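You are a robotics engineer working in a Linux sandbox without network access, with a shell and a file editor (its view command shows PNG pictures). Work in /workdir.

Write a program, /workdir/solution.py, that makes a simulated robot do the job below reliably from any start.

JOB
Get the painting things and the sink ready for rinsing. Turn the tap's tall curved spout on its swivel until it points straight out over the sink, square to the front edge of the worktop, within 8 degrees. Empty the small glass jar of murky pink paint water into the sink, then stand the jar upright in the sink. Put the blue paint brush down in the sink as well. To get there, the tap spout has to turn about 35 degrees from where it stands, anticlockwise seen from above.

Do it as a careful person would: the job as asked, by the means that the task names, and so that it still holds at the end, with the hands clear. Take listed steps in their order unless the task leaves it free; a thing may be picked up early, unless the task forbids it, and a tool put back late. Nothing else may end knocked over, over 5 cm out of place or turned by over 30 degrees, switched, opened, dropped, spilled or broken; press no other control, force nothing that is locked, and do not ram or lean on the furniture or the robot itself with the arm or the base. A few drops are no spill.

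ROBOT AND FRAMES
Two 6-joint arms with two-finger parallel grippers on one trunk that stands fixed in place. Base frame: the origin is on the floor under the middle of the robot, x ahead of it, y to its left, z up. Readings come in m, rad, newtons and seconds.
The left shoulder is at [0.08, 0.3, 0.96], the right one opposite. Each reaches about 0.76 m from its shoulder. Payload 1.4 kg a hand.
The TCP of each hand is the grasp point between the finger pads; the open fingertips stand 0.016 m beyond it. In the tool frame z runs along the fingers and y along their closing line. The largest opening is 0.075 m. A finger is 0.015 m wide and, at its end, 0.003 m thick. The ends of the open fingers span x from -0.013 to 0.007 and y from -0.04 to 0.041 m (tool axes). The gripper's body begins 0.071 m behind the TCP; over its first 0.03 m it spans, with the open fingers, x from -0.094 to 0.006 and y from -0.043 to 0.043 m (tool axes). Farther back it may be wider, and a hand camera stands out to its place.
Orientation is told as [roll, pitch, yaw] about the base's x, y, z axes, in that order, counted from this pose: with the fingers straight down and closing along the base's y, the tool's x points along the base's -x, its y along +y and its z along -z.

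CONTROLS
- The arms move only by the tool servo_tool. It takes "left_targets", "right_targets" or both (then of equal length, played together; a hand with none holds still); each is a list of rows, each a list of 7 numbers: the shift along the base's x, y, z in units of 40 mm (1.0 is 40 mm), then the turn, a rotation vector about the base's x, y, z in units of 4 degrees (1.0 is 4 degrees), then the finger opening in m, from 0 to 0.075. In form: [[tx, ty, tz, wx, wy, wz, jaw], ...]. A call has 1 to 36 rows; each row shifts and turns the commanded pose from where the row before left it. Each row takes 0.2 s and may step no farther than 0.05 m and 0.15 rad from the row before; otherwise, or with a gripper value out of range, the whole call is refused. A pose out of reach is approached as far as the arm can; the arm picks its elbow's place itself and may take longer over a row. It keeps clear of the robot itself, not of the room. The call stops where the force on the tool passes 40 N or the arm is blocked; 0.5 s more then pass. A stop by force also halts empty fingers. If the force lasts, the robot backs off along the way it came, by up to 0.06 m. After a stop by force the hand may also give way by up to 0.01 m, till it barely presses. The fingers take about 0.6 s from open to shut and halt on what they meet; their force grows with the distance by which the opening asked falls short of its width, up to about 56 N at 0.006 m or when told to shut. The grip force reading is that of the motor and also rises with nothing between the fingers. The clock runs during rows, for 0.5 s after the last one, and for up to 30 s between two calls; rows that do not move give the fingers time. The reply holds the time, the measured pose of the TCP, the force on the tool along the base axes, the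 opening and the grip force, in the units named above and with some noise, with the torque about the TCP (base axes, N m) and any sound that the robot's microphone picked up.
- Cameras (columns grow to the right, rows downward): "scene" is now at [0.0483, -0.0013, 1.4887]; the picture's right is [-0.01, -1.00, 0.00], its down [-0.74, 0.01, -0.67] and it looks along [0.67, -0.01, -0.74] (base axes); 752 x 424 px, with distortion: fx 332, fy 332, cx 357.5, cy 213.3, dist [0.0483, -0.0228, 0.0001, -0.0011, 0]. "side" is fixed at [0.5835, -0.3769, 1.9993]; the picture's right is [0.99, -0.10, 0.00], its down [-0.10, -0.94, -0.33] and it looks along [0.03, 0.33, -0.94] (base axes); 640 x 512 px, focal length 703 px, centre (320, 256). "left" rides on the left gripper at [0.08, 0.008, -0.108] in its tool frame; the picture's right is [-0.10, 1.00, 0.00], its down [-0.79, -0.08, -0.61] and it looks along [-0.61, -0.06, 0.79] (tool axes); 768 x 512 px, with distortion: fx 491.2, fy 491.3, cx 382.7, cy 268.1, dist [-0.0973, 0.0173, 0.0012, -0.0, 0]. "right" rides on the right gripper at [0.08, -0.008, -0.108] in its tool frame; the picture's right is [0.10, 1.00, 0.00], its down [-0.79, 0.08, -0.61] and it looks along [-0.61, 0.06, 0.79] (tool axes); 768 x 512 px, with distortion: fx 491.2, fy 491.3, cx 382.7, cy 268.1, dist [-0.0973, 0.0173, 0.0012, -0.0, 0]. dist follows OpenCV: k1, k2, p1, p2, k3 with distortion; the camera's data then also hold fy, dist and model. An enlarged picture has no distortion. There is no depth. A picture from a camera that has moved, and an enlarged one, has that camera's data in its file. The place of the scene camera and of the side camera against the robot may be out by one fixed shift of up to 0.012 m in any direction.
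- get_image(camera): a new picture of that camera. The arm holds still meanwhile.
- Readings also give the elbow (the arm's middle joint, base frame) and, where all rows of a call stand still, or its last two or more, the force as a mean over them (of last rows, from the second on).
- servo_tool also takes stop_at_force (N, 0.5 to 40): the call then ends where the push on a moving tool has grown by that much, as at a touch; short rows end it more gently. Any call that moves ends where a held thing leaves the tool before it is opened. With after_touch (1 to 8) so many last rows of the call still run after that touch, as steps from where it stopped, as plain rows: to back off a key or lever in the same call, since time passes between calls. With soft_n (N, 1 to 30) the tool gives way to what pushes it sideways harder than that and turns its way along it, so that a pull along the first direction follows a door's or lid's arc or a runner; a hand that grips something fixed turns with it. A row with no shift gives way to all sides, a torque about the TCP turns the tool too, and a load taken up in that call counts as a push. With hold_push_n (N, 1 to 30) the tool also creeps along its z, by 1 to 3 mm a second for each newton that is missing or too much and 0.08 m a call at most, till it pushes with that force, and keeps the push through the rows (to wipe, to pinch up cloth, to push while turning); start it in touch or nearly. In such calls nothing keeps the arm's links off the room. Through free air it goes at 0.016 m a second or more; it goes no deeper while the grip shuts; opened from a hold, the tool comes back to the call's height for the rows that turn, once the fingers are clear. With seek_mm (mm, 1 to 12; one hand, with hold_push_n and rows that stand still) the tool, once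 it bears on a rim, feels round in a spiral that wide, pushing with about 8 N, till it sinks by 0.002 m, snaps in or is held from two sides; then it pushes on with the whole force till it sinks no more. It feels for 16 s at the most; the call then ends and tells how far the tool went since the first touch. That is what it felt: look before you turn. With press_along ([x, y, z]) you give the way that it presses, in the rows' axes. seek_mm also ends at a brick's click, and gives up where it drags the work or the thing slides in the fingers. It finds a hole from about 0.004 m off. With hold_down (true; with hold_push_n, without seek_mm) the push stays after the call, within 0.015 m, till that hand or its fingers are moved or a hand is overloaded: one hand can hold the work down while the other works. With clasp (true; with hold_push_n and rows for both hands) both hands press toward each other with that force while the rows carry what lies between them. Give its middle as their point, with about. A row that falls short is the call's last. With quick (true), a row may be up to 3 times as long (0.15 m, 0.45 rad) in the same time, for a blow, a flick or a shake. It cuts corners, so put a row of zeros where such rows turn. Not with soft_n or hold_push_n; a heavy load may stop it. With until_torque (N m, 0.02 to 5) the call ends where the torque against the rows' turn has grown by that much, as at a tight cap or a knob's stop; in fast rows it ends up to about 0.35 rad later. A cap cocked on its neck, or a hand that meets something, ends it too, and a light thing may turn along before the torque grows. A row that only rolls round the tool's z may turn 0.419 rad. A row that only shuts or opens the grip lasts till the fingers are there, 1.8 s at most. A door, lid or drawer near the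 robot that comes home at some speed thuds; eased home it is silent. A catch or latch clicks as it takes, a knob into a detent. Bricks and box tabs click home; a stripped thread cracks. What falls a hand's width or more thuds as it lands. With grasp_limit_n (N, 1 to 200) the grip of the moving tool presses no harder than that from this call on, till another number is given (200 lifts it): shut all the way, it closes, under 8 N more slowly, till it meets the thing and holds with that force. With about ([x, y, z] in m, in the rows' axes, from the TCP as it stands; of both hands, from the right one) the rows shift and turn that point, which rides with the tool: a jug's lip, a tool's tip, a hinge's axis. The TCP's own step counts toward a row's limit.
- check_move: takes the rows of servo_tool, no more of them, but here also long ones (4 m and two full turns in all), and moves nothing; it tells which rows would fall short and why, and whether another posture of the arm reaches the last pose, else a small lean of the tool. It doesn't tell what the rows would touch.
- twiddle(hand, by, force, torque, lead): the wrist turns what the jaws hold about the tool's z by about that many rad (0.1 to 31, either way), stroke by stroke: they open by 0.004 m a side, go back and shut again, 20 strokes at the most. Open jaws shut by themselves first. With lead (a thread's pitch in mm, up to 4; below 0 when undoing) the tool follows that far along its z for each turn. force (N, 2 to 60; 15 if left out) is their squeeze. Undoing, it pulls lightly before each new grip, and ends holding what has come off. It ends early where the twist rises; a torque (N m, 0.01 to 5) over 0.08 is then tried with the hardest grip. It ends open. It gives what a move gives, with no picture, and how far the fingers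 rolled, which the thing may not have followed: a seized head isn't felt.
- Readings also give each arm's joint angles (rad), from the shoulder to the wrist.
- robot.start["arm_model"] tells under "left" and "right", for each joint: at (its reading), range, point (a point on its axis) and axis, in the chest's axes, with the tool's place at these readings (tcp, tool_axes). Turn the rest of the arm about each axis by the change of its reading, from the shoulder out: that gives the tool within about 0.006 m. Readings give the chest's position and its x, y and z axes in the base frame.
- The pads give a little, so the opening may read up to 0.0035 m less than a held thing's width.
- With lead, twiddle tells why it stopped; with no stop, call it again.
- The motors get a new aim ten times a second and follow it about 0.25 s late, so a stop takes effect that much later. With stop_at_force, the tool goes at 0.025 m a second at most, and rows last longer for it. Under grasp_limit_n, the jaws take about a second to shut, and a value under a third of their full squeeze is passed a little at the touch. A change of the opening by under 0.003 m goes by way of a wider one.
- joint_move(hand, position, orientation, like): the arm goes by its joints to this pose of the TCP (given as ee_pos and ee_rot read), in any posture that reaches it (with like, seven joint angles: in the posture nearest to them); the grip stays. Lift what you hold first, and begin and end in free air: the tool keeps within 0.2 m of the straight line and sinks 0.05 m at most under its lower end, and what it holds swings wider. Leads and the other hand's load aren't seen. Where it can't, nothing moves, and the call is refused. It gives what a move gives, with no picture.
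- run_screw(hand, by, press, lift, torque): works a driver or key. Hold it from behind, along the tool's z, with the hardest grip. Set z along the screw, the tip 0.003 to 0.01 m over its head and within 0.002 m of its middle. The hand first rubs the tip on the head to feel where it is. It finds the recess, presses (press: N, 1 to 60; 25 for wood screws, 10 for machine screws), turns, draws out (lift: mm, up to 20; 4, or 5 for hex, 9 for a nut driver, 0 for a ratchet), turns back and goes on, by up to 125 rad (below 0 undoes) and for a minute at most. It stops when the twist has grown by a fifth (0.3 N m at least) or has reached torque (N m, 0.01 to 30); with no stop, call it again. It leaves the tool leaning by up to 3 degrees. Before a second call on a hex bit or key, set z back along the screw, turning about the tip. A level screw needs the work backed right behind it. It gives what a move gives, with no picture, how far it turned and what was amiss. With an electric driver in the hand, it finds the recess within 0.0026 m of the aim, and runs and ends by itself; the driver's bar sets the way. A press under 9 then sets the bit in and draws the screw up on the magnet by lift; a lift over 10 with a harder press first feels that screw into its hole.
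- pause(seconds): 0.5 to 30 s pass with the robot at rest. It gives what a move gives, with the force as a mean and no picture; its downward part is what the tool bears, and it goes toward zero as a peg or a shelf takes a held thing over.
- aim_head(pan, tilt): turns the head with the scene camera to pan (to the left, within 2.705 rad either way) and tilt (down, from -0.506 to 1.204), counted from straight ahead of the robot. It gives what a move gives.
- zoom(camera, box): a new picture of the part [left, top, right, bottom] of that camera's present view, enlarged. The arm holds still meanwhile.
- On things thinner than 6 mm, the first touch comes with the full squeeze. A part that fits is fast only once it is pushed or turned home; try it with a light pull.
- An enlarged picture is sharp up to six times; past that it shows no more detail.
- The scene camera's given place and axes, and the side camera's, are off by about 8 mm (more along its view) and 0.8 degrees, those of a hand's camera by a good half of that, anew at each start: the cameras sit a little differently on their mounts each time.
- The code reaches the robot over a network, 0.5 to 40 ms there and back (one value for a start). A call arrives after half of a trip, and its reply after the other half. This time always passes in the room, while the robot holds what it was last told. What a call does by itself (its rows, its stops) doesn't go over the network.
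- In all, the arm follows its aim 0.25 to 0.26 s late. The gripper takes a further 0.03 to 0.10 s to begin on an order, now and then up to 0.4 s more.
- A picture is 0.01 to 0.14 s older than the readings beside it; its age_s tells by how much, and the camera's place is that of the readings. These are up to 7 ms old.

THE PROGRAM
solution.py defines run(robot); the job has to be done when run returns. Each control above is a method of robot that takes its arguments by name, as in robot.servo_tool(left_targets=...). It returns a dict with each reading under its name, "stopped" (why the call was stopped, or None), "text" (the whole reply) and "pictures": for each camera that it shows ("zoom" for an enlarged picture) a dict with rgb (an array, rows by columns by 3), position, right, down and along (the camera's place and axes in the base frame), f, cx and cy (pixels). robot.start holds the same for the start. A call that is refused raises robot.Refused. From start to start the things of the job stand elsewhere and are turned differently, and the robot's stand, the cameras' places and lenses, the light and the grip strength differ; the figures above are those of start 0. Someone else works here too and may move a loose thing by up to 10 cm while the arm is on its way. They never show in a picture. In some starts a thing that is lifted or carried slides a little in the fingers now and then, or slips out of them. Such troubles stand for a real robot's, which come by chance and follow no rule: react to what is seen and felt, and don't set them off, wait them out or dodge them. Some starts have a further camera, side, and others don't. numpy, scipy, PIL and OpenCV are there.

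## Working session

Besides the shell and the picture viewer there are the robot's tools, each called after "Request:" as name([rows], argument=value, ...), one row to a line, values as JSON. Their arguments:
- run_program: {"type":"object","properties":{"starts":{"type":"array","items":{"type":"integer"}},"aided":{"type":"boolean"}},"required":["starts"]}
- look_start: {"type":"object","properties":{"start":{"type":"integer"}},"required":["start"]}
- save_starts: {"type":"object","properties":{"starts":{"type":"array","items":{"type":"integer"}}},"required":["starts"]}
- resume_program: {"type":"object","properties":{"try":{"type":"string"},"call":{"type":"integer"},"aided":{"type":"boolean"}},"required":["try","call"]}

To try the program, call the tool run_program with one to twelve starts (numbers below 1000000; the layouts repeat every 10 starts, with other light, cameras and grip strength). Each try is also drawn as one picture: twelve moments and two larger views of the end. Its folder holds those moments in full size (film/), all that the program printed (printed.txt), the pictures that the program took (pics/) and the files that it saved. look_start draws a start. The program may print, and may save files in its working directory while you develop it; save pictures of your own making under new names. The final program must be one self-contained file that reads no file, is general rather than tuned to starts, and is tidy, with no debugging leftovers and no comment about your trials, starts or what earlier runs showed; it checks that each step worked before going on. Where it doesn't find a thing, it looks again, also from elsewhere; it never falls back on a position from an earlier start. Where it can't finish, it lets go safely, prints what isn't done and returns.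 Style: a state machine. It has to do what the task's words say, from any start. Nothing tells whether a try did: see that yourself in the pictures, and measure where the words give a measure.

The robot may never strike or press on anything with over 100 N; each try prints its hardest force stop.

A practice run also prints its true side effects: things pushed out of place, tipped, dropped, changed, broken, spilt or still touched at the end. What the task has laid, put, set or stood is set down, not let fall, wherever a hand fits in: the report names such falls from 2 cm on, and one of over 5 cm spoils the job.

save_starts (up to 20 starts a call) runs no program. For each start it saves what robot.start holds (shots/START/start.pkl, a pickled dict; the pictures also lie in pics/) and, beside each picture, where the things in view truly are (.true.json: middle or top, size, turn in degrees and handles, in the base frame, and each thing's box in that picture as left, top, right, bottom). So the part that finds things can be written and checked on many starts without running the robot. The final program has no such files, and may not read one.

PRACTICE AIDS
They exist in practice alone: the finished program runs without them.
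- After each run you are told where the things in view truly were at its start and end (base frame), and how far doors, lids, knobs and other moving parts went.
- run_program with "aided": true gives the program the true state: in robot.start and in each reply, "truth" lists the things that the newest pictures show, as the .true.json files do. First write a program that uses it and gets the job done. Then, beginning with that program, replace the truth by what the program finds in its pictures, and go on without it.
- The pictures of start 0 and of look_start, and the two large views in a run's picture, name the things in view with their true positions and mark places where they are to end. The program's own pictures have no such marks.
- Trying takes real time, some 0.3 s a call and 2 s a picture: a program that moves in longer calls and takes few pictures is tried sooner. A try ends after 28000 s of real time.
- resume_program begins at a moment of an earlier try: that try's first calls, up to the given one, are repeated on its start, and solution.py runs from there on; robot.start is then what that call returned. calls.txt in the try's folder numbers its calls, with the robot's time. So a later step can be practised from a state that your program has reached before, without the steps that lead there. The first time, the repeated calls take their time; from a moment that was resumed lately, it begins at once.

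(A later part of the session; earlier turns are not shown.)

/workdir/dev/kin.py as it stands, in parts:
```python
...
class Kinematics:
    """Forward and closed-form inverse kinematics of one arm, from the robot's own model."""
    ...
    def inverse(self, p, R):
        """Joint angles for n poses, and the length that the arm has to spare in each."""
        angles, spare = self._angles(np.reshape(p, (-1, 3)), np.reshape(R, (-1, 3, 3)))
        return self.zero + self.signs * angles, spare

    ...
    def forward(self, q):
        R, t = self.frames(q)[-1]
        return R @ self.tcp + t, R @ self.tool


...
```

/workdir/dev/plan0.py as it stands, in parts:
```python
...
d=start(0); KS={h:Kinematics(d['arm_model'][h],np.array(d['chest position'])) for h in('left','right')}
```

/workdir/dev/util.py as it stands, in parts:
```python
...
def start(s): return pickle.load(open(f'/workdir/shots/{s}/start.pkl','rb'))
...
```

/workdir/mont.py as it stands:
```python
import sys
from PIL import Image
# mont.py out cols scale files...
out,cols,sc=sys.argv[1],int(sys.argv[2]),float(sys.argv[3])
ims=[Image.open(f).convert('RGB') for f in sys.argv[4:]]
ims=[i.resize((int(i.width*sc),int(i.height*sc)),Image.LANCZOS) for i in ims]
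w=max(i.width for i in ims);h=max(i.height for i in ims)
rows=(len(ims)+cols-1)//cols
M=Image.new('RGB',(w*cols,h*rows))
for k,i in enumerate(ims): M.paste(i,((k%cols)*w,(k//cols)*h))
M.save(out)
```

```bash
cd /workdir; cat src/b_cameras.py; cat dev/kin.py; cat dev/lib.py; cat dev/util.py
```

```text
# ---------------------------------------------------------------------------------------------
# Cameras and their calibration
# ---------------------------------------------------------------------------------------------

class View:
    """A picture and the camera that took it."""

    def __init__(self, picture):
        self.rgb = np.asarray(picture["rgb"])
        self.position = np.array(picture["position"], float)
        self.axes = turn(turn_vector(np.array([picture[k] for k in ("right", "down", "along")]).T))
        self.focal = np.array([picture["f"], picture.get("fy", picture["f"])], float)
        self.centre = np.array([picture["cx"], picture["cy"]], float)
        self.dist = np.array(picture.get("dist", np.zeros(5)), float)

    def placed(self, position, axes):
        other = copy.copy(self)
        other.position, other.axes = position, axes
        return other

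    def nudged(self, error):
        return self.placed(self.position + error[:3], turn(error[3:]) @ self.axes)

    def project(self, points):
        local = (np.asarray(points, float) - self.position) @ self.axes
        depth = np.maximum(local[..., 2], 1e-3)
        x, y = local[..., 0] / depth, local[..., 1] / depth
        k1, k2, p1, p2, k3 = self.dist
        r2 = np.minimum(x * x + y * y, 2.5)
        gain = 1 + r2 * (k1 + r2 * (k2 + r2 * k3))
        u = x * gain + 2 * p1 * x * y + p2 * (r2 + 2 * x * x)
        v = y * gain + 2 * p2 * x * y + p1 * (r2 + 2 * y * y)
        return np.clip(np.stack([u, v], -1) * self.focal + self.centre, -2e4, 2e4)

    def on_level(self, pixels, height):
        """Where the rays of these pixels meet a level plane."""
        flat = (np.reshape(pixels, (-1, 1, 2)) - self.centre) / self.focal
        flat = cv2.undistortPoints(flat, np.eye(3), self.dist).reshape(-1, 2)
        rays = np.column_stack([flat, np.ones(len(flat))]) @ self.axes.T
        return self.position + rays * (height - self.position[2]) / np.minimum(rays[:, 2:], -1e-3)

    def scale(self, point):
        """Pixels for each metre at a point."""
        return self.focal[0] / max((point - self.position) @ self.axes[:, 2], 0.02)

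    def logs(self, blur=0.7):
        return cv2.GaussianBlur(np.log(self.rgb.astype(np.float32) + 10), (0, 0), blur)

    def whiteness(self, blur=0.7):
        return self.logs(blur) @ np.float32([0.15, 0.25, 0.6])


def sample(image, pixels):
    """The image's values at the pixels; not a number outside it."""
    return ndimage.map_coordinates(image, [pixels[..., 1], pixels[..., 0]], order=1, cval=np.nan)


class Outline:
    """Straight edges of a known thing, each running so that its brighter side is on the left."""

    def __init__(self, edges):
        self.points = np.vstack([np.linspace(a, b, n + 2)[1:-1] for a, b, n in edges])
        self.along = np.vstack([np.tile(unit(np.subtract(b, a)), (n, 1)) for a, b, n in edges])
        self.edge = np.repeat(np.arange(len(edges)), [n for _, _, n in edges])

    def in_view(self, view):
        pixels = view.project(self.points)
        return pixels, unit(view.project(self.points + 1e-3 * self.along) - pixels)[:, ::-1] * [1, -1]

    def trace(self, view, image, reach):
        """Seek each edge point across its edge: the pixels, their normals, and which were found."""
        pixels, normals = self.in_view(view)
        offsets = np.arange(-reach - 1, reach + 1.01, 0.25)
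        profile = sample(image, pixels[:, None] + offsets[:, None] * normals[:, None])
        rise, offsets = np.nan_to_num(profile[:, 8:] - profile[:, :-8]), offsets[4:-4]
        best = (np.sqrt(np.maximum(rise, 0)) * (1 - 0.4 * (offsets / reach) ** 2)).argmax(1)
        found = (rise[np.arange(len(best)), best] > 0.05) & np.isfinite(profile).all(1)
        return pixels + offsets[best, None] * normals, normals, found


def sink_outline():
    def rectangle(front, back, side, z, corner, n):
        return [((front + corner, side, z), (back - corner, side, z), n),
                ((back, side - corner, z), (back, corner - side, z), n // 2),
                ((back - corner, -side, z), (front + corner, -side, z), n),
                ((front, corner - side, z), (front, side - corner, z), n)]

    seal = DRAIN + DRAIN_SEAL_RADIUS * heading(np.linspace(2 * np.pi, 0, 21))
    return Outline([((WORKTOP_FRONT, 0.7, WORKTOP_Z), (WORKTOP_FRONT, -0.7, WORKTOP_Z), 80),
                    ((WORKTOP_BACK, -0.8, WORKTOP_Z), (WORKTOP_BACK, 0.8, WORKTOP_Z), 60),
                    *rectangle(DECK_FRONT, DECK_BACK, DECK_SIDE, WORKTOP_Z, 0.015, 36),
                    *rectangle(-BOWL_TOP[0], *BOWL_TOP, WORKTOP_Z + 0.001, 0.045, 16),
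                    *[(a, b, 1) for a, b in zip(seal, seal[1:])]])


def finger_corners(side, gap):
    """The corners of a finger's silhouette in its hand's camera, in tool axes."""
    corners = np.array([(0.006, 0.0228, -0.0473), (0.006, 0.0076, -0.0107), (0.006, 0.0029, 0.016),
                        (0.006, 0.0, 0.016), (-0.0071, 0.0, 0.016), (-0.0504, 0.002, -0.035)])
    return (corners + [0, gap / 2, 0]) * [1, side, 1]


def finger_outline(gap):
    edges = []
    for side in (1, -1):
        corners = finger_corners(side, gap)
        edges += [(*(b, a)[::side], n) for a, b, n in zip(corners, corners[1:], (14, 12, 2, 5, 14))]
    return Outline(edges)


SINK_OUTLINE = sink_outline()


def match_outline(view, image, outline, doubt):
    """Search widely for the shift and turn of the camera that lay the outline on the image."""
    rng = np.random.default_rng(0)
    root = np.linalg.cholesky(doubt + 1e-10 * np.eye(6))
    pixels, normals = outline.in_view(view)
    near = (np.abs(pixels - view.centre) < view.centre + 120).all(1)
    points, normals = outline.points[near] - view.position, normals[near]
    known = np.isfinite(image)

    def scorer(width):
        soft = (cv2.GaussianBlur(np.nan_to_num(image), (0, 0), width / 2)
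                / (cv2.GaussianBlur(known.astype(np.float32), (0, 0), width / 2) + 1e-6))
        soft[~known] = np.nan

        def score(guesses):
            errors = guesses @ root.T
            at = view.project((points - errors[:, None, :3]) @ turn(errors[:, 3:]) + view.position)
            contrast = np.nan_to_num(sample(soft, at + width * normals) - sample(soft, at - width * normals))
            return np.tanh(contrast / 0.2).sum(1) - 0.4 * (guesses ** 2).sum(1)
        return score

    guesses = rng.standard_normal((2000, 6))
    for width, rounds, keep in ((14, 0, 250), (12, 6, 200), (7, 10, 120), (4, 12, 80), (2.5, 8, 1)):
        guesses = evolve(scorer(width), guesses, rounds, rng)[:keep]
    return root @ guesses[0]


def calibrate(place, image, outline, error, doubt):
    """Fit the errors of a camera's place to an outline in its image.

    place(error) gives the view, and doubt is the covariance of the errors so far. Returns the new
    errors, their covariance, and the share of the outline in view that lies on edges of the image.
    """
    view = place(error)
    others = [place(error + 1e-5 * step) for step in np.eye(len(error))]
    effect = np.array([np.r_[other.position - view.position, turn_vector(other.axes @ view.axes.T)]
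                       for other in others]).T / 1e-5
    view_doubt = effect @ doubt @ effect.T
    fitted = error + doubt @ effect.T @ np.linalg.solve(view_doubt, match_outline(view, image, outline, view_doubt))
    weights = np.linalg.inv(np.linalg.cholesky(doubt))

    def misses(guess, seen, normals, found):
        return ((place(guess).project(outline.points) - seen) * normals).sum(1)[found]

    def cost(guess, reach, traced):
        miss = misses(guess, *traced)
        return np.r_[0.5 * miss / np.sqrt(1 + (2.5 * miss / reach) ** 2), weights @ (guess - error)]

    for reach in (8, 5, 3, 2):
        traced = outline.trace(place(fitted), image, reach)
        fit = least_squares(cost, fitted, x_scale=0.01, max_nfev=8, args=(reach, traced))
        fitted = fit.x
    in_view = np.isfinite(sample(image, place(fitted).project(outline.points))).sum()
    share = (np.abs(misses(fitted, *traced)) < 1.3).sum() / max(in_view, 80)
    return fitted, np.linalg.inv(fit.jac.T @ fit.jac), share


import numpy as np
import cv2
from scipy.spatial.transform import Rotation

UP = np.array([0.0, 0.0, 1.0])
FINGERS_DOWN = np.diag([-1.0, 1.0, -1.0])


def unit(v):
    v = np.asarray(v, float)
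    return v / np.linalg.norm(v, axis=-1, keepdims=True)


def turn(rotvec):
    return Rotation.from_rotvec(rotvec).as_matrix()


def rotvec(matrix):
    return Rotation.from_matrix(matrix).as_rotvec()


def heading(angle):
    return np.array([np.cos(angle), np.sin(angle), 0.0])


def wrap(angle):
    return (angle + np.pi) % (2 * np.pi) - np.pi


class Kinematics:
    """Forward and closed-form inverse kinematics of one arm, from the robot's own model."""

    def __init__(self, model, chest):
        used = [i for i, axis in enumerate(model["axis"]) if np.any(axis)]
        self.used = used
        self.at = np.array(model["at"])[used]
        self.low, self.high = np.array(model["range"])[used].T
        self.points = np.array(model["point"])[used] + chest
        self.axes = unit(np.array(model["axis"])[used])
        self.tcp = np.array(model["tcp"]) + chest
        self.tool = Rotation.from_matrix(np.array(model["tool_axes"]).T).as_matrix()
        base, shoulder, elbow, wrist, yoke, flange = self.points
        centre = flange + self.axes[5] * ((yoke - flange) @ self.axes[5])
        self.base = base
        self.shoulder = np.array([np.linalg.norm((shoulder - base)[:2]), shoulder[2]])
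        self.upper = np.linalg.norm(elbow - shoulder)
        self.fore = np.linalg.norm(wrist - elbow)
        self.link = np.linalg.norm(centre - wrist)
        self.centre = self.tool.T @ (centre - self.tcp)
        side = self.axes[1]
        self.signs = np.sign([self.axes[0][2], 1, 1, 1,
                              self.axes[4] @ np.cross(self.tool[:, 2], side), self.axes[5] @ self.tool[:, 2]])
        self.zero = self.at - self.signs * self._angles(self.tcp[None], self.tool[None])[0][0]

    def _angles(self, p, R):
        centre = p + R @ self.centre
        flat = centre[:, :2] - self.base[:2]
        swing = np.arctan2(flat[:, 1], flat[:, 0])
        out = np.stack([np.cos(swing), np.sin(swing), 0 * swing], 1)
        side = np.cross(UP, out)
        z = R[:, :, 2]
        pitch = np.arctan2((z * out).sum(1), z[:, 2])
        pitch = np.where(pitch < -np.pi / 4, pitch + 2 * np.pi, pitch)
        yaw = np.arcsin(np.clip((z * side).sum(1), -1, 1))
        roll = np.arctan2((R[:, :, 0] * side).sum(1), (R[:, :, 1] * side).sum(1))
        r = np.linalg.norm(flat, axis=1) - self.shoulder[0] - self.link * np.sin(pitch)
        h = centre[:, 2] - self.shoulder[1] - self.link * np.cos(pitch)
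        span = np.hypot(r, h)
        bend = np.arccos(np.clip((span ** 2 - self.upper ** 2 - self.fore ** 2) / (2 * self.upper * self.fore), -1, 1))
        lift = np.arctan2(r, h) - np.arctan2(self.fore * np.sin(bend), self.upper + self.fore * np.cos(bend))
        return np.stack([swing, lift, bend, pitch - lift - bend, yaw, roll], 1), self.upper + self.fore - span

    def inverse(self, p, R):
        """Joint angles for n poses, and the length that the arm has to spare in each."""
        angles, spare = self._angles(np.reshape(p, (-1, 3)), np.reshape(R, (-1, 3, 3)))
        return self.zero + self.signs * angles, spare

    def slack(self, q):
        """How far the joints are from their nearest end."""
        return np.minimum(q - self.low, self.high - q).min(-1)

    def frames(self, q):
        """Turn and shift of each link against the model's posture, for n postures."""
        q = np.reshape(q, (-1, 6))
        R, t = np.tile(np.eye(3), (len(q), 1, 1)), np.zeros((len(q), 3))
        links = []
        for point, axis, angle in zip(self.points, self.axes, (q - self.at).T):
            step = turn(angle[:, None] * axis)
            t = t + np.einsum("nij,nj->ni", R, point - step @ point)
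            R = R @ step
            links.append((R, t))
        return links

    def forward(self, q):
        R, t = self.frames(q)[-1]
        return R @ self.tcp + t, R @ self.tool


class View:
    """A picture with its camera."""

    def __init__(self, picture):
        self.rgb = np.asarray(picture["rgb"])
        self.position = np.array(picture["position"], float)
        self.axes = Rotation.from_matrix(np.array([picture[k] for k in ("right", "down", "along")]).T).as_matrix()
        self.focal = np.array([picture["f"], picture.get("fy", picture["f"])], float)
        self.centre = np.array([picture["cx"], picture["cy"]], float)
        self.dist = np.array(picture.get("dist", np.zeros(5)), float)

    def project(self, points):
        local = (np.asarray(points, float) - self.position) @ self.axes
        depth = np.maximum(local[..., 2], 1e-3)
        x, y = local[..., 0] / depth, local[..., 1] / depth
        k1, k2, p1, p2, k3 = self.dist
        r2 = np.minimum(x * x + y * y, 2.5)
        gain = 1 + r2 * (k1 + r2 * (k2 + r2 * k3))
        u = x * gain + 2 * p1 * x * y + p2 * (r2 + 2 * x * x)
        v = y * gain + 2 * p2 * x * y + p1 * (r2 + 2 * y * y)
        return np.stack([u, v], -1) * self.focal + self.centre

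    def rays(self, pixels):
        flat = (np.reshape(pixels, (-1, 1, 2)).astype(float) - self.centre) / self.focal
        flat = cv2.undistortPoints(flat, np.eye(3), self.dist).reshape(-1, 2)
        return unit(np.column_stack([flat, np.ones(len(flat))]) @ self.axes.T)

    def on_level(self, pixels, height):
        rays = self.rays(pixels)
        return self.position + rays * ((height - self.position[2]) / rays[:, 2:])
import glob
exec(compile(''.join(open(f).read() for f in sorted(glob.glob('/workdir/src/[a-z]_*.py'))),'/workdir/build.py','exec'))
from util import loadpic,start,truth,save,poly,dots,grid,pickle,json
import time
np.set_printoptions(precision=1,suppress=True,linewidth=200)
def sinkc(s): return np.array([*truth(s)['sink bowl inside']['top'][:2],0])
import json,pickle,numpy as np,cv2
from PIL import Image
def loadpic(f):
    f=f[:-4] if f.endswith('.png') else f
    d=json.load(open(f+'.json')); d['rgb']=np.array(Image.open(f+'.png').convert('RGB')); return d
def start(s): return pickle.load(open(f'/workdir/shots/{s}/start.pkl','rb'))
def truth(s): return {t['name']:t for t in json.load(open(f'/workdir/shots/{s%10}/pics/000_scene.true.json'))['things']}
def save(f,a): Image.fromarray(np.asarray(a).astype(np.uint8)).save(f)
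def poly(im,pts,c=(0,255,0),closed=False):
    cv2.polylines(im,[np.round(np.clip(pts,-1e4,1e4)*16).astype(np.int32)],closed,c,1,cv2.LINE_AA,4)
def dots(im,pts,c=(255,0,0),r=1):
    for p in np.reshape(pts,(-1,2)):
        if np.all(np.abs(p)<1e4): cv2.circle(im,tuple(np.round(p*16).astype(int)),int(r*16),c,-1,cv2.LINE_AA,4)
def grid(ims,cols,sc=1):
    ims=[cv2.resize(i,None,fx=sc,fy=sc,interpolation=cv2.INTER_AREA) if sc!=1 else i for i in ims]
    ims=[np.dstack([i]*3) if i.ndim==2 else i for i in ims]
    h=max(i.shape[0] for i in ims);w=max(i.shape[1] for i in ims)
    M=np.zeros((h*((len(ims)+cols-1)//cols),w*cols,3),np.uint8)
    for k,i in enumerate(ims): M[k//cols*h:k//cols*h+i.shape[0],k%cols*w:k%cols*w+i.shape[1]]=i
    return M
```

```bash
cd /workdir; cat dev/plan0.py; cat dev/exp1.py; cat dev/t11.py; cat dev/t16.py
```

```text
from kin import *; from util import *
WORKTOP_Z=0.91; FLOOR_Z=0.74
def hand_balls(gap):
    balls=[(0.080,0,-0.118,0.022),(0.04,0,-0.122,0.012),(0.0,0,-0.122,0.012),(-0.044,0,-0.105,0.033)]
    for s in(1,-1):
        y=s*gap/2
        balls+=[(-0.002,y+s*0.002,0.009,0.007),(-0.007,y+s*0.003,-0.008,0.010),(-0.008,y+s*0.008,-0.03,0.013),(-0.028,y+s*0.008,-0.032,0.012),
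                (-0.011,y+s*0.016,-0.058,0.018),(-0.05,y+s*0.016,-0.06,0.018),(-0.02,s*0.022,-0.078,0.022),(-0.072,s*0.022,-0.078,0.024)]
    return np.array(balls)
def body(K,q,gap=0.075,load=None):
    F=K.frames(q)
    def on(i,p): return np.einsum('nij,mj->nmi',F[i][0],np.reshape(p,(-1,3)))+F[i][1][:,None]
    _,sh,el,wr,yoke,_=K.points
    centre=K.tcp+K.tool@K.centre
    B=hand_balls(gap)
    if load is not None: B=np.vstack([B,load])
    P=[on(1,np.linspace(sh,el,4)[1:]),on(2,np.linspace(el,wr,6)[1:]),on(3,[centre,centre+1.4*(yoke-centre)]),on(5,K.tcp+B[:,:3]@K.tool.T)]
    r=np.r_[0.04,0.04,0.055,[0.036]*4,0.046,0.04,0.038,B[:,3]]
    return np.concatenate(P,1),r
def spout(angle,n=12):
    a=np.linspace(0,np.pi,n)
    r=np.r_[0,0,0,0.095*(1-np.cos(a)),0.19,0.19]; z=np.r_[1.0,1.06,1.12,1.166+0.095*np.sin(a),1.145,1.125]
    return np.array([0.235,0,0])-r[:,None]*heading(angle)+z[:,None]*UP
def dist(P,c,angle=0):
    p=P-[c[0],c[1],0]; x,y,z=p[...,0],p[...,1],p[...,2]
    ex,ey=np.abs(x)-0.18+0.04,np.abs(y)-0.226+0.04
    inside=0.04-np.hypot(np.maximum(ex,0),np.maximum(ey,0))-np.minimum(np.maximum(ex,ey),0)
    free=np.maximum(inside,-0.3165-x); up=z-0.913
    d=np.where((free>0)&(up>0),np.hypot(free,up),np.maximum(free,up))
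    d=np.minimum(d,np.minimum(z-FLOOR_Z,0.308-x))
    if angle is not None:
        for s in spout(angle): d=np.minimum(d,np.linalg.norm(p-s,axis=-1)-0.016)
    return d
def judge(K,p,R,c,angle=0,gap=0.075,load=None):
    q,spare=K.inverse(p,R); sl=K.slack(q); cl=np.full(len(q),-1.0); ok=(spare>0)&(sl>0)
    if ok.any():
        P,r=body(K,q[ok],gap,load); cl[ok]=(dist(P,c,angle)-r).min(1)
    return sl,spare,cl,q
def score(sl,spare,cl,q=None): return np.minimum(np.minimum(sl/0.1,spare/0.012),cl/0.015)
def grip(psi,alpha): return turn(np.outer(psi,UP))@turn([0,-alpha,0])@FINGERS_DOWN
d=start(0); KS={h:Kinematics(d['arm_model'][h],np.array(d['chest position'])) for h in('left','right')}

import pickle
np.set_printoptions(precision=4,suppress=True,linewidth=200)
class Arm:
    def __init__(s,robot,h):
        s.robot=robot;s.h=h;s.kin=Kinematics(robot.start['arm_model'][h],np.array(robot.start['chest position']))
        s.read(robot.start); s.cp=s.p.copy(); s.cR=s.R.copy(); s.jaw=0.075
    def read(s,r):
        s.p=np.array(r[s.h+'_ee_pos']); s.R=Rotation.from_euler('xyz',r[s.h+'_ee_rot']).as_matrix()@FINGERS_DOWN
        s.q=np.array(r[s.h+'_joint angles'])[s.kin.used]; s.F=np.array(r[s.h+'_ft_force']); s.gap=r[s.h+'_finger_gap']; s.r=r
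    def play(s,P,Rs,tag='',**k):
        rows=[]
        for p,R in zip(P,Rs):
            rows.append([*((p-s.cp)/0.04),*(np.degrees(rotvec(R@s.cR.T))/4),s.jaw]); s.cp=p.copy(); s.cR=R.copy()
        for i in range(0,len(rows),36):
            r=s.robot.servo_tool(**{s.h+'_targets':[[float(x) for x in w] for w in rows[i:i+36]]},**k); s.read(r)
            print(tag,s.h,'t',r['t'],'cmd',s.cp,'err mm',(s.p-s.cp)*1e3,'deg',np.degrees(rotvec(s.R@s.cR.T)).round(1),'F',s.F,'gap',s.gap,r['stopped'],[ (k,v) for k,v in r.items() if 'reach' in k or 'sound' in k or 'heard' in k])
            if r['stopped']: break
        return r
    def joints(s,q,tag=''):
        q0=s.kin.inverse(s.cp,s.cR)[0][0]; n=int(np.ceil(np.abs(np.array(q)-q0).sum()/0.1))+1
        return s.play(*s.kin.forward(np.linspace(q0,q,n+1)[1:]),tag)
    def line(s,p,R=None,step=0.03,tag='',**k):
        R=s.cR if R is None else R; p=np.array(p,float); w=rotvec(R@s.cR.T)
        n=int(max(np.ceil(np.linalg.norm(p-s.cp)/step),np.ceil(np.linalg.norm(w)/0.1),1))
        f=np.arange(1,n+1)/n
        return s.play([s.cp+(p-s.cp)*a for a in f],[turn(w*a)@s.cR for a in f],tag,**k)
def zoom_at(robot,cam,view,pts):
    px=view.project(pts); h,w=view.rgb.shape[:2]
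    b=[*np.clip(px.min(0),0,[w-9,h-9]),*np.clip(px.max(0),9,[w,h])]
    return View(robot.zoom(camera=cam,box=[int(x) for x in b])['pictures']['zoom'])
def cube(c,s): return np.array(c)+np.array([[a,b,d] for a in(-1,1) for b in(-1,1) for d in(-1,1)])*s
def park(a):
    if a.p[0]>0.4:
        a.line(a.cp+[0.02,0,0.02]); a.line([0.56,a.cp[1],1.0],turn([0,-0.45,0])@FINGERS_DOWN);a.line([0.55,a.cp[1],1.15],turn([0,-0.8,0])@FINGERS_DOWN)
    else:
        a.line([*a.cp[:2],1.035]); a.line([*a.cp[:2],1.12],turn([0,-0.45,0])@FINGERS_DOWN)
    a.joints([-0.9,-0.7,1.9,1.2,1.57,0])
from reg import *; from util import *
np.set_printoptions(precision=1,suppress=True,linewidth=200)
M0=np.array([0.003,0.0075,-0.006,0.027,-0.045,-0.008,-0.05,0.001,0.016])
def model(m,gap):
    t0,t1,z1,t2,z2,xi,xj,dl,zt=m; P=[];T=[]
    for s in(1,-1):
        c=np.array([(0.006,t2,z2),(0.006,t1,z1),(0.006,t0,zt),(0.006,0,zt),(xi,0,zt),(xj,dl,-0.035)])+[0,gap/2,0]
        c=c*[1,s,1]
        for a,b,n in zip(c,c[1:],(14,12,2,5,14)):
            P.append(a+np.outer((np.arange(n)+1)/(n+1),b-a));T.append(np.tile(unit(a-b)*s,(n,1)))
    return np.vstack(P),np.vstack(T)
def toolview(pic,p,R):
    v=View(pic); v.position=R.T@(v.position-p); v.axes=R.T@v.axes; return v
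def fit(v,m,gap):
    P,T=model(m,gap); im=whiteness(v); bl=cv2.GaussianBlur(im,(0,0),2)
    px=v.project(P); n=unit(v.project(P+1e-3*T)-px)[:,::-1]*[1,-1]
    G=np.mgrid[-0.014:0.0141:0.001,-0.014:0.0141:0.001,-0.021:0.0211:0.003].reshape(3,-1).T@v.axes.T
    px=v.project(P[None]-G[:,None]); sc=np.clip(np.nan_to_num(sample(bl,px+4*n)-sample(bl,px-4*n)),-0.2,0.5).mean(1)
    er=np.r_[G[sc.argmax()],0,0,0]
    for reach in(9,6,4,3):
        seen,n,fd=find_steps(nudged(v,er),im,P,T,reach)
        mi=lambda er:((nudged(v,er).project(P[fd])-seen[fd])*n[fd]).sum(1)
        er=least_squares(lambda er:np.r_[mi(er)/np.sqrt(1+(1.5*mi(er)/reach)**2)/2,er/np.r_[[.006]*3,[.004]*3]],er,x_scale=0.01,max_nfev=10).x
    return er,seen,n,fd,sc.max(),np.sqrt(np.mean(mi(er)**2))
#CUT
E=pickle.load(open('E.pkl','rb')); V=[];ref=[]
for s in range(20):
    d=start(s)
    for h in('left','right'):
        V.append(toolview(d['pictures'][h],np.array(d[h+'_ee_pos']),Rotation.from_euler('xyz',d[h+'_ee_rot']).as_matrix()@FINGERS_DOWN)); ref.append(E[s,h][2][6:] if (s,h) in E else None)
m=M0
for it in range(3):
    F=[fit(v,m,0.075) for v in V]; print('rms',np.array([f[5] for f in F]))
    def res(z):
        P,T=model(z[:9],0.075); o=[(z[:9]-M0)/np.r_[[0.004]*8,0.0003]]
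        for k,(v,f) in enumerate(zip(V,F)):
            er=z[9+6*k:15+6*k]; o+=[((nudged(v,er).project(P)-f[1])*f[2]).sum(1)[f[3]]/2,er/np.r_[[.005]*3,[.004]*3]]
        return np.concatenate(o)
    z=least_squares(res,np.r_[m,np.ravel([f[0] for f in F])],x_scale=0.01,max_nfev=8).x; m=z[:9]; print(m*1e3)
X=z[9:].reshape(-1,6); print('mean',X.mean(0)*1e3,'sd',X.std(0)*1e3)
for v,x,r in zip(V,X,ref):
    if r is not None:
        tip=lambda e:nudged(v,e).axes.T@([0,0,0.01]-nudged(v,e).position)
        print(x*1e3,r*1e3,v.axes@(tip(x)-tip(r))*1e3)
ims=[]
for k in (1,26):
    im=V[k].rgb.copy(); dots(im,nudged(V[k],X[k]).project(model(m,0.075)[0]),(0,255,0),1); ims.append(im[150:])
save('../v/a.png',grid(ims,2))
from lib import *
from reg import finger_mask
E=pickle.load(open('E.pkl','rb')); obs=[]; t0=time.time()
for s in (0,4,7,12,13,15):
    log=pickle.load(open(f'../runs/005_start{s}/log.pkl','rb')); ref=[o[4] for h in('left','right') for o in E[s,h][3]]; row=[]
    for (h,q,p,R,pic),r in zip(log,ref):
        v=View(pic); im=v.whiteness(); im[finger_mask(v,p,R)]=np.nan; v.position-=sinkc(s)
        e,C,sh=calibrate(v.nudged,im,SINK_OUTLINE,np.zeros(6),np.diag([0.015]*3+[0.045]*3)**2)
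        bad=length(e[:3]-r[:3])>0.012; row.append(f'{sh*100:.0f}'+(f'!{length(e[:3]-r[:3])*1e3:.0f}' if bad else ''))
        if not bad: w=v.nudged(e); obs.append((w,SINK_OUTLINE.trace(w,im,3))); w.rgb=None
    print(s,*row,round(time.time()-t0))
pickle.dump([(w.__dict__,t) for w,t in obs],open('F.pkl','wb'))
```

```bash
cd /workdir; ls runs/003_start0 runs/003_start0/pics runs/005_start0 runs/005_start0/pics | head -70; cat dev/reg.py; cat dev/see.py; python mont.py v/a.png 2 1 runs/003_start0/pics/010_scene.png runs/003_start1/pics/010_scene.png runs/003_start4/pics/010_scene.png shots/1/pics/000_scene.png
```

```text
runs/003_start0:
calls.txt
film
film.png
pics
printed.txt
solution.py

runs/003_start0/pics:
000_left.json
000_left.png
000_right.json
000_right.png
000_scene.json
000_scene.png
000_side.json
000_side.png
010_scene.json
010_scene.png
011_zoom.json
011_zoom.png
012_zoom.json
012_zoom.png
013_zoom.json
013_zoom.png
014_side.json
014_side.png
015_zoom.json
015_zoom.png
016_zoom.json
016_zoom.png
017_zoom.json
017_zoom.png
060_zoom.json
060_zoom.png
061_right.json
061_right.png
063_zoom.json
063_zoom.png
064_right.json
064_right.png
065_scene.json
065_scene.png
068_right.json
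068_right.png

runs/005_start0:
calls.txt
film
film.png
log.pkl
pics
printed.txt
solution.py

runs/005_start0/pics:
000_left.json
000_left.png
000_right.json
000_right.png
000_scene.json
000_scene.png
000_side.json
000_side.png
010_scene.json
010_scene.png
014_left.json
014_left.png
018_left.json
018_left.png
from kin import *
import copy
from scipy.optimize import least_squares
WORKTOP_Z, FLOOR_Z = 0.91, 0.74
WORKTOP_FRONT, WORKTOP_BACK = -0.3165, 0.308
RIM_FRONT, RIM_BACK, RIM_SIDE = -0.2255, 0.2865, 0.271

def nudged(view, error):
    other = copy.copy(view)
    other.position, other.axes = view.position + error[:3], turn(error[3:]) @ view.axes
    return other

def sample(image, pixels):
    pixels = np.asarray(pixels, np.float32)
    return cv2.remap(image, pixels[..., 0], pixels[..., 1], cv2.INTER_LINEAR,
                     borderMode=cv2.BORDER_CONSTANT, borderValue=(np.nan,) * 3)

def whiteness(view, hidden=None):
    image = cv2.GaussianBlur(np.log(view.rgb.astype(np.float32) @ np.float32([0.15, 0.25, 0.6]) + 10), (0, 0), 0.7)
    if hidden is not None:
        image[hidden] = np.nan
    return image

def sink_outline():
    f, b, s, m = RIM_FRONT, RIM_BACK, RIM_SIDE, 0.025
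    sides = [((f + m, s), (b - m, s), 40), ((b - m, -s), (f + m, -s), 40), ((f, m - s), (f, s - m), 40),
             ((b, s - m), (b, m - s), 20), ((WORKTOP_FRONT, 0.7), (WORKTOP_FRONT, -0.7), 80),
             ((WORKTOP_BACK, -0.8), (WORKTOP_BACK, 0.8), 70)]
    points = [np.linspace([*a, WORKTOP_Z], [*c, WORKTOP_Z], n) for a, c, n in sides]
    return np.vstack(points), np.vstack([unit(np.gradient(p, axis=0)) for p in points])

def find_steps(view, image, points, tangents, reach):
    pixels = view.project(points)
    normals = unit(view.project(points + 1e-3 * tangents) - pixels + 1e-9)[:, ::-1] * [1, -1]
    offsets = np.arange(-reach - 1, reach + 1.01, 0.25)
    profile = sample(image, pixels[:, None] + offsets[None, :, None] * normals[:, None])
    rise, offsets = np.nan_to_num(profile[:, 8:] - profile[:, :-8]), offsets[4:-4]
    best = (rise * (1 - 0.5 * (offsets / reach) ** 2)).argmax(1)
    found = (rise[np.arange(len(best)), best] > 0.06) & np.isfinite(profile).all(1)
    return pixels + offsets[best, None] * normals, normals, found

def match_worktop(view, image, spread, rng):
    h, w = image.shape
    pixels = np.mgrid[4:w:14, 4:h:14].reshape(2, -1).T
    values = image[pixels[:, 1], pixels[:, 0]]
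    rays, values = view.rays(pixels[np.isfinite(values)]).astype(np.float32), values[np.isfinite(values)]
    vote = np.tanh((values - np.percentile(values, 93) + 0.33) / 0.12)
    mean, cov = np.zeros(6), np.diag(np.square(spread))
    for _ in range(12):
        errors = rng.multivariate_normal(mean, cov, 400)
        d = turn(errors[:, 3:]).astype(np.float32) @ rays.T
        at = (view.position + errors[:, :3]).astype(np.float32)[:, :, None]
        t = (WORKTOP_Z - at[:, 2]) / np.minimum(d[:, 2], -1e-3)
        x, y = at[:, 0] + t * d[:, 0], np.abs(at[:, 1] + t * d[:, 1])
        white = (x > WORKTOP_FRONT) & (x < WORKTOP_BACK) & (y < 1.1) & ~((x > RIM_FRONT) & (x < RIM_BACK) & (y < RIM_SIDE))
        elite = errors[np.argsort(white @ vote - 1.0 * ((errors / spread) ** 2).sum(1))[-50:]]
        mean, cov = elite.mean(0), 0.3 * cov + 0.9 * np.cov(elite.T)
    return mean

def register(view, spread, hidden=None):
    image = whiteness(view, hidden)
    spread = np.array(spread)
    error = e0 = match_worktop(view, image, spread, np.random.default_rng(0))
    points, tangents = sink_outline()
    for reach in (14, 9, 6, 4, 3, 2):
        seen, normals, found = find_steps(nudged(view, error), image, points, tangents, reach)
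        def misses(error):
            return ((nudged(view, error).project(points[found]) - seen[found]) * normals[found]).sum(1)
        def cost(error):
            miss = misses(error)
            return np.r_[miss / np.sqrt(1 + (3 * miss / reach) ** 2) / 2, error / spread]
        fit = least_squares(cost, error, x_scale=0.01, max_nfev=10)
        error = fit.x
    visible = np.isfinite(sample(image, nudged(view, error).project(points)[None])).sum()
    return error, fit.jac[:-6], (np.abs(misses(error)) < 1).sum(), visible, e0

def finger_mask(view, p, R, gap=0.075):
    mask = np.zeros(view.rgb.shape[:2], np.uint8)
    for s in (1, -1):
        y = s * gap / 2
        pts = np.array([[x, y + s * o, z] for x0, z, t in ((-0.013, 0.016, 0.003), (-0.06, -0.06, 0.034)) for x in (x0, 0.007) for o in (0, t)])
        cv2.fillConvexPoly(mask, cv2.convexHull(view.project(p + pts @ R.T).astype(np.int32)), 1)
    pts = np.array([[x, y, z] for x in (-0.05, 0.007) for y in (-0.07, 0.07) for z in (-0.058, -0.075)])
    cv2.fillConvexPoly(mask, cv2.convexHull(view.project(p + pts @ R.T).astype(np.int32)), 1)
    return cv2.dilate(mask, np.ones((41, 41), np.uint8)) > 0
from kin import *
import copy
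from scipy.optimize import least_squares

WORKTOP_Z = 0.91
DIM = dict(rf=-0.2255, rb=0.2865, rs=0.271, wf=-0.3165, wb=0.308)

def moved(view, shift, spin):
    other = copy.copy(view)
    other.position = view.position + view.axes @ shift
    other.axes = view.axes @ turn(spin)
    return other

def sample(image, pixels):
    pixels = np.asarray(pixels, np.float32)
    return cv2.remap(image, pixels[..., 0], pixels[..., 1], cv2.INTER_LINEAR,
                     borderMode=cv2.BORDER_CONSTANT, borderValue=(np.nan,) * 3)

def light(view, blur=0.7):
    return cv2.GaussianBlur(np.log(view.rgb.astype(np.float32).mean(2) + 10), (0, 0), blur)

def outline(d=DIM):
    """points, directions with the worktop on their left"""
    f,b,s,wf,wb=[d[k] for k in('rf','rb','rs','wf','wb')]
    m=0.025
    segs=[((f+m,s),(b-m,s),40),((b-m,-s),(f+m,-s),40),((f,-s+m),(f,s-m),30),((b,s-m),(b,-s+m),30),((wf,0.7),(wf,-0.7),70),((wb,-0.8),(wb,0.8),70)]
    P=[];T=[];I=[]
    for i,(a,c,n) in enumerate(segs):
        P.append(np.linspace([*a,0],[*c,0],n));T.append(np.tile(unit(P[-1][1]-P[-1][0]),(n,1)));I+= [i]*n
    return np.vstack(P),np.vstack(T),np.array(I)

def find_steps(view, image, points, tangents, reach):
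    px=view.project(points); t=unit(view.project(points+1e-3*tangents)-px); n=t[:,::-1]*[1,-1]
    off=np.arange(-reach-1,reach+1.01,0.25)
    prof=sample(image,px[:,None]+off[None,:,None]*n[:,None])
    rise=np.nan_to_num(prof[:,8:]-prof[:,:-8]); off=off[4:-4]
    k=(rise*(1-0.5*(off/reach)**2)).argmax(1)
    good=(rise[np.arange(len(k)),k]>0.06)&np.isfinite(prof).all(1)
    return px+off[k,None]*n,n,good

def coarse_sink(view):
    cell=0.01
    X,Y=np.meshgrid(np.arange(0.2,1.3,cell),np.arange(-1.0,1.0,cell),indexing='ij')
    top=sample(light(view),view.project(np.dstack([X,Y,0*X+WORKTOP_Z])))
    top=np.nan_to_num(top,nan=np.nanmedian(top))
    P,T,I=outline(); keep=(I<4)|((I==4)&(np.abs(P[:,1])<0.3)); P,T=P[keep],T[keep]; N=np.cross(UP,T)
    best=(-np.inf,)
    for yaw in np.radians(np.arange(-24,25,3)):
        kernel=np.zeros((101,101),np.float32)
        for sign in(1,-1):
            ij=np.round((P+sign*0.016*N)@turn(yaw*UP).T/cell).astype(int)+50
            np.add.at(kernel,(ij[:,0],ij[:,1]),sign/len(P))
        score=cv2.filter2D(top,-1,kernel,borderType=cv2.BORDER_REPLICATE)
        at=np.unravel_index(score.argmax(),score.shape)
        best=max(best,(score[at],X[at],Y[at],yaw))
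    return best

def fit_sink(view, guess, d=DIM, reaches=(8,5,3,2)):
    P,T,I=outline(d); image=light(view)
    x=np.r_[guess,np.zeros(6)]
    def place(x):
        R=turn(x[2]*UP); return moved(view,x[3:6],x[6:9]),P@R.T+[x[0],x[1],WORKTOP_Z],T@R.T
    for reach in reaches:
        v,p,t=place(x); seen,n,good=find_steps(v,image,p,t,reach)
        def res(x):
            v,p,_=place(x); e=((v.project(p)-seen)*n).sum(1)[good]
            s=reach/4
            return np.r_[e/np.sqrt(1+(e/s)**2)/0.7,x[3:6]/0.01,x[6:9]/0.015,x[2]/0.015]
        x=least_squares(res,x,x_scale=0.01).x
    v,p,_=place(x); e=((v.project(p)-seen)*n).sum(1)
    return x,v,p,seen,n,good,e,ITraceback (most recent call last):
  File "/workdir/mont.py", line 5, in <module>
    ims=[Image.open(f).convert('RGB') for f in sys.argv[4:]]
         ~~~~~~~~~~^^^
    fp = builtins.open(filename, "rb")
FileNotFoundError: [Errno 2] No such file or directory: 'runs/003_start1/pics/010_scene.png'
```

View /workdir/v/a.png

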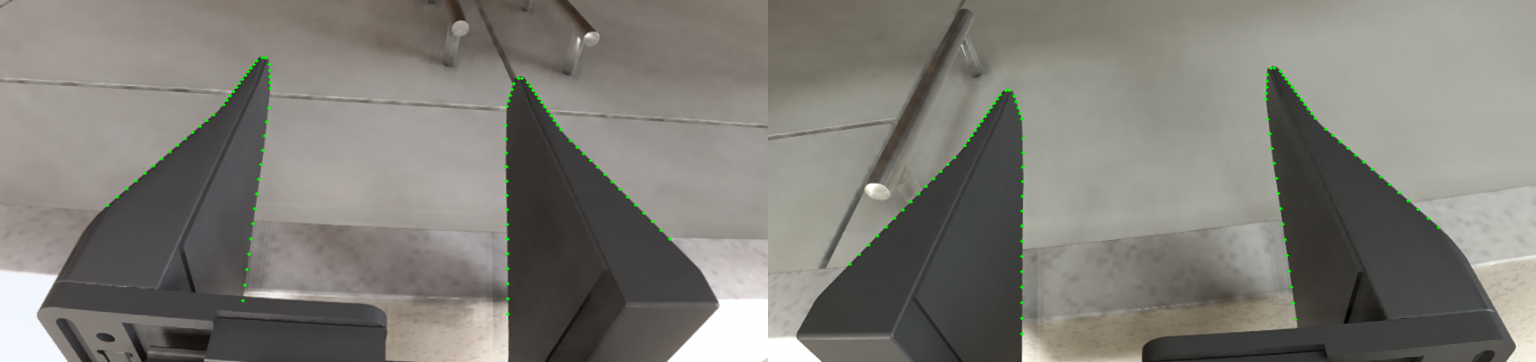

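```bash
cd /workdir; ls runs/003_start1/pics | grep png; python mont.py v/a.png 2 1 runs/005_start0/pics/010_scene.png runs/003_start1/pics/011_scene.png runs/005_start13/pics/010_scene.png shots/1/pics/000_scene.png
```

```text
000_left.png
000_right.png
000_scene.png
000_side.png
011_scene.png
012_zoom.png
013_zoom.png
014_zoom.png
015_side.png
016_zoom.png
017_zoom.png
018_zoom.png
```

View /workdir/v/a.png

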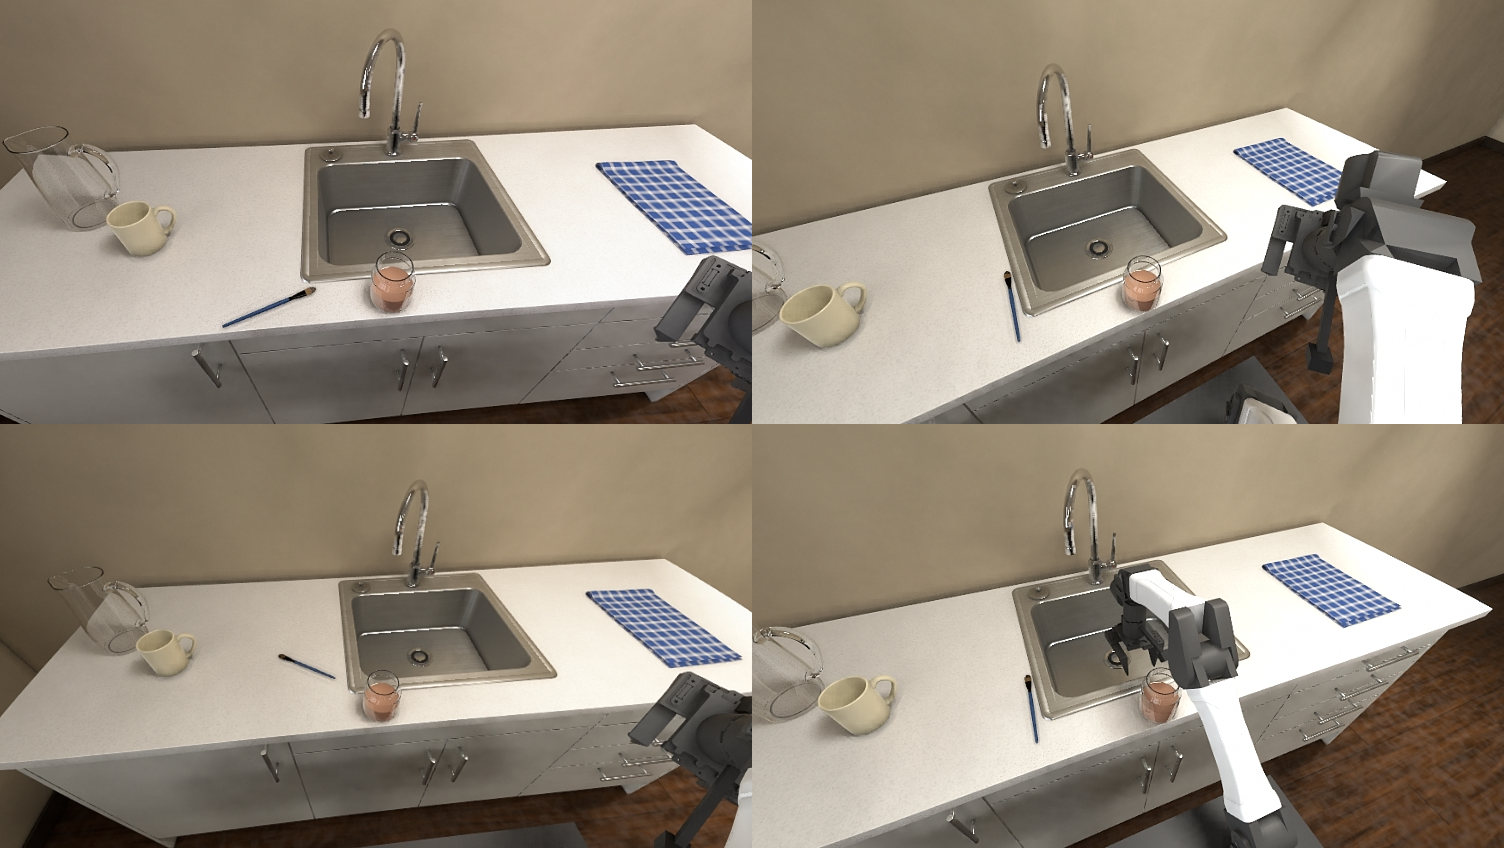

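```bash
cd /workdir/dev; export OMP_NUM_THREADS=1 OPENBLAS_NUM_THREADS=1; cat > t17.py <<'E'
from plan0 import *
np.set_printoptions(precision=4,suppress=True,linewidth=200)
for h,K in KS.items():
    print(h,'low',K.low,'high',K.high,'zero',K.zero,'signs',K.signs); print(K.base,K.shoulder,K.upper,K.fore,K.link,K.centre)
    print('park',K.forward([-0.9,-0.7,1.9,1.2,1.57,0]))
log=pickle.load(open('../runs/005_start12/log.pkl','rb')); d=start(12)
for h,q,p,R,pic in log[::5]:
    K=Kinematics(d['arm_model'][h],np.array(d['chest position']))
    qq=K.inverse(p,R)[0][0]; print((K.forward(q)[0][0]-p)*1e3,qq-q,(K.forward(qq)[0][0]-p)*1e3)
print([ (s,start(s)['head pan, tilt']) for s in range(10)])
E
python t17.py; cd ..; ls runs/004_start0/pics | grep png | tr '\n' ' '; python mont.py v/a.png 3 0.7 runs/003_start0/pics/01{1,2,3}_zoom.png runs/003_start1/pics/01{2,3,4}_zoom.png
```

```text
left low [-2.5831 -1.5359  0.0349 -1.5359  0.0349 -2.0595] high [3.0194 2.0595 3.0543 1.5359 3.1067 2.0595] zero [-0.0002 -0.0001  0.2405 -0.2405  1.5708 -0.0002] signs [-1.  1.  1.  1.  1. -1.]
[0.0599 0.3001 0.919 ] [0.02   0.9599] 0.26395283669625536 0.2522425420106609 0.07403280401714549 [-0.044  -0.     -0.1663]
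park (array([[0.1759, 0.446 , 1.0996]]), array([[[-0.4584, -0.783 ,  0.4206],
        [-0.5776,  0.6221,  0.5286],
        [-0.6755, -0.0006, -0.7374]]]))
right low [-2.5831 -1.5359  0.0349 -1.5359  0.0349 -2.0595] high [3.0194 2.0595 3.0543 1.5359 3.1067 2.0595] zero [ 0.0001  0.      0.2398 -0.2398  1.5708  0.0002] signs [ 1.  1.  1.  1. -1.  1.]
[ 0.0599 -0.2999  0.919 ] [0.02   0.9599] 0.2640301687307722 0.25223453371812515 0.07391049429422847 [-0.0439 -0.0001 -0.1664]
park (array([[ 0.1759, -0.4459,  1.0996]]), array([[[-0.4584,  0.783 ,  0.4205],
        [ 0.5775,  0.6221, -0.5287],
        [-0.6755,  0.0005, -0.7374]]]))
[-0.3332 -0.2231  0.0646] [-0.0022  0.0015 -0.0008  0.0002 -0.0009 -0.0011] [-0.0108 -0.01   -0.0038]
[-0.1658  0.1134  0.4349] [ 0.0001 -0.0001  0.0022 -0.0016  0.0004 -0.0006] [-0.0017  0.0064  0.0036]
[-0.6852  0.0901  0.6303] [-0.0016  0.0044 -0.0051  0.002  -0.0023 -0.0007] [0.0175 0.0224 0.0187]
[-0.0232 -0.0794 -0.255 ] [ 0.001   0.0009 -0.0017  0.0012  0.0014  0.0004] [-0.0044  0.0011  0.002 ]
[-0.0843  0.198  -0.1399] [-0.0004 -0.001   0.0011 -0.001  -0.0005 -0.002 ] [-0.0084  0.0263  0.0382]
[-0.1026  0.1867 -0.0002] [-0.0001  0.0002 -0.0001  0.0001  0.0009 -0.0009] [-0.0057  0.0069  0.0145]
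[(0, [-0.014, 0.831]), (1, [-0.365, 0.791]), (2, [-0.429, 0.831]), (3, [-0.056, 0.768]), (4, [0.291, 0.75]), (5, [-0.339, 0.918]), (6, [-0.337, 0.77]), (7, [-0.295, 0.962]), (8, [-0.154, 0.791]), (9, [-0.394, 0.85])]
000_left.png 000_right.png 000_scene.png 000_side.png 008_right.png 010_right.png 012_right.png 015_right.png 017_right.png 
```

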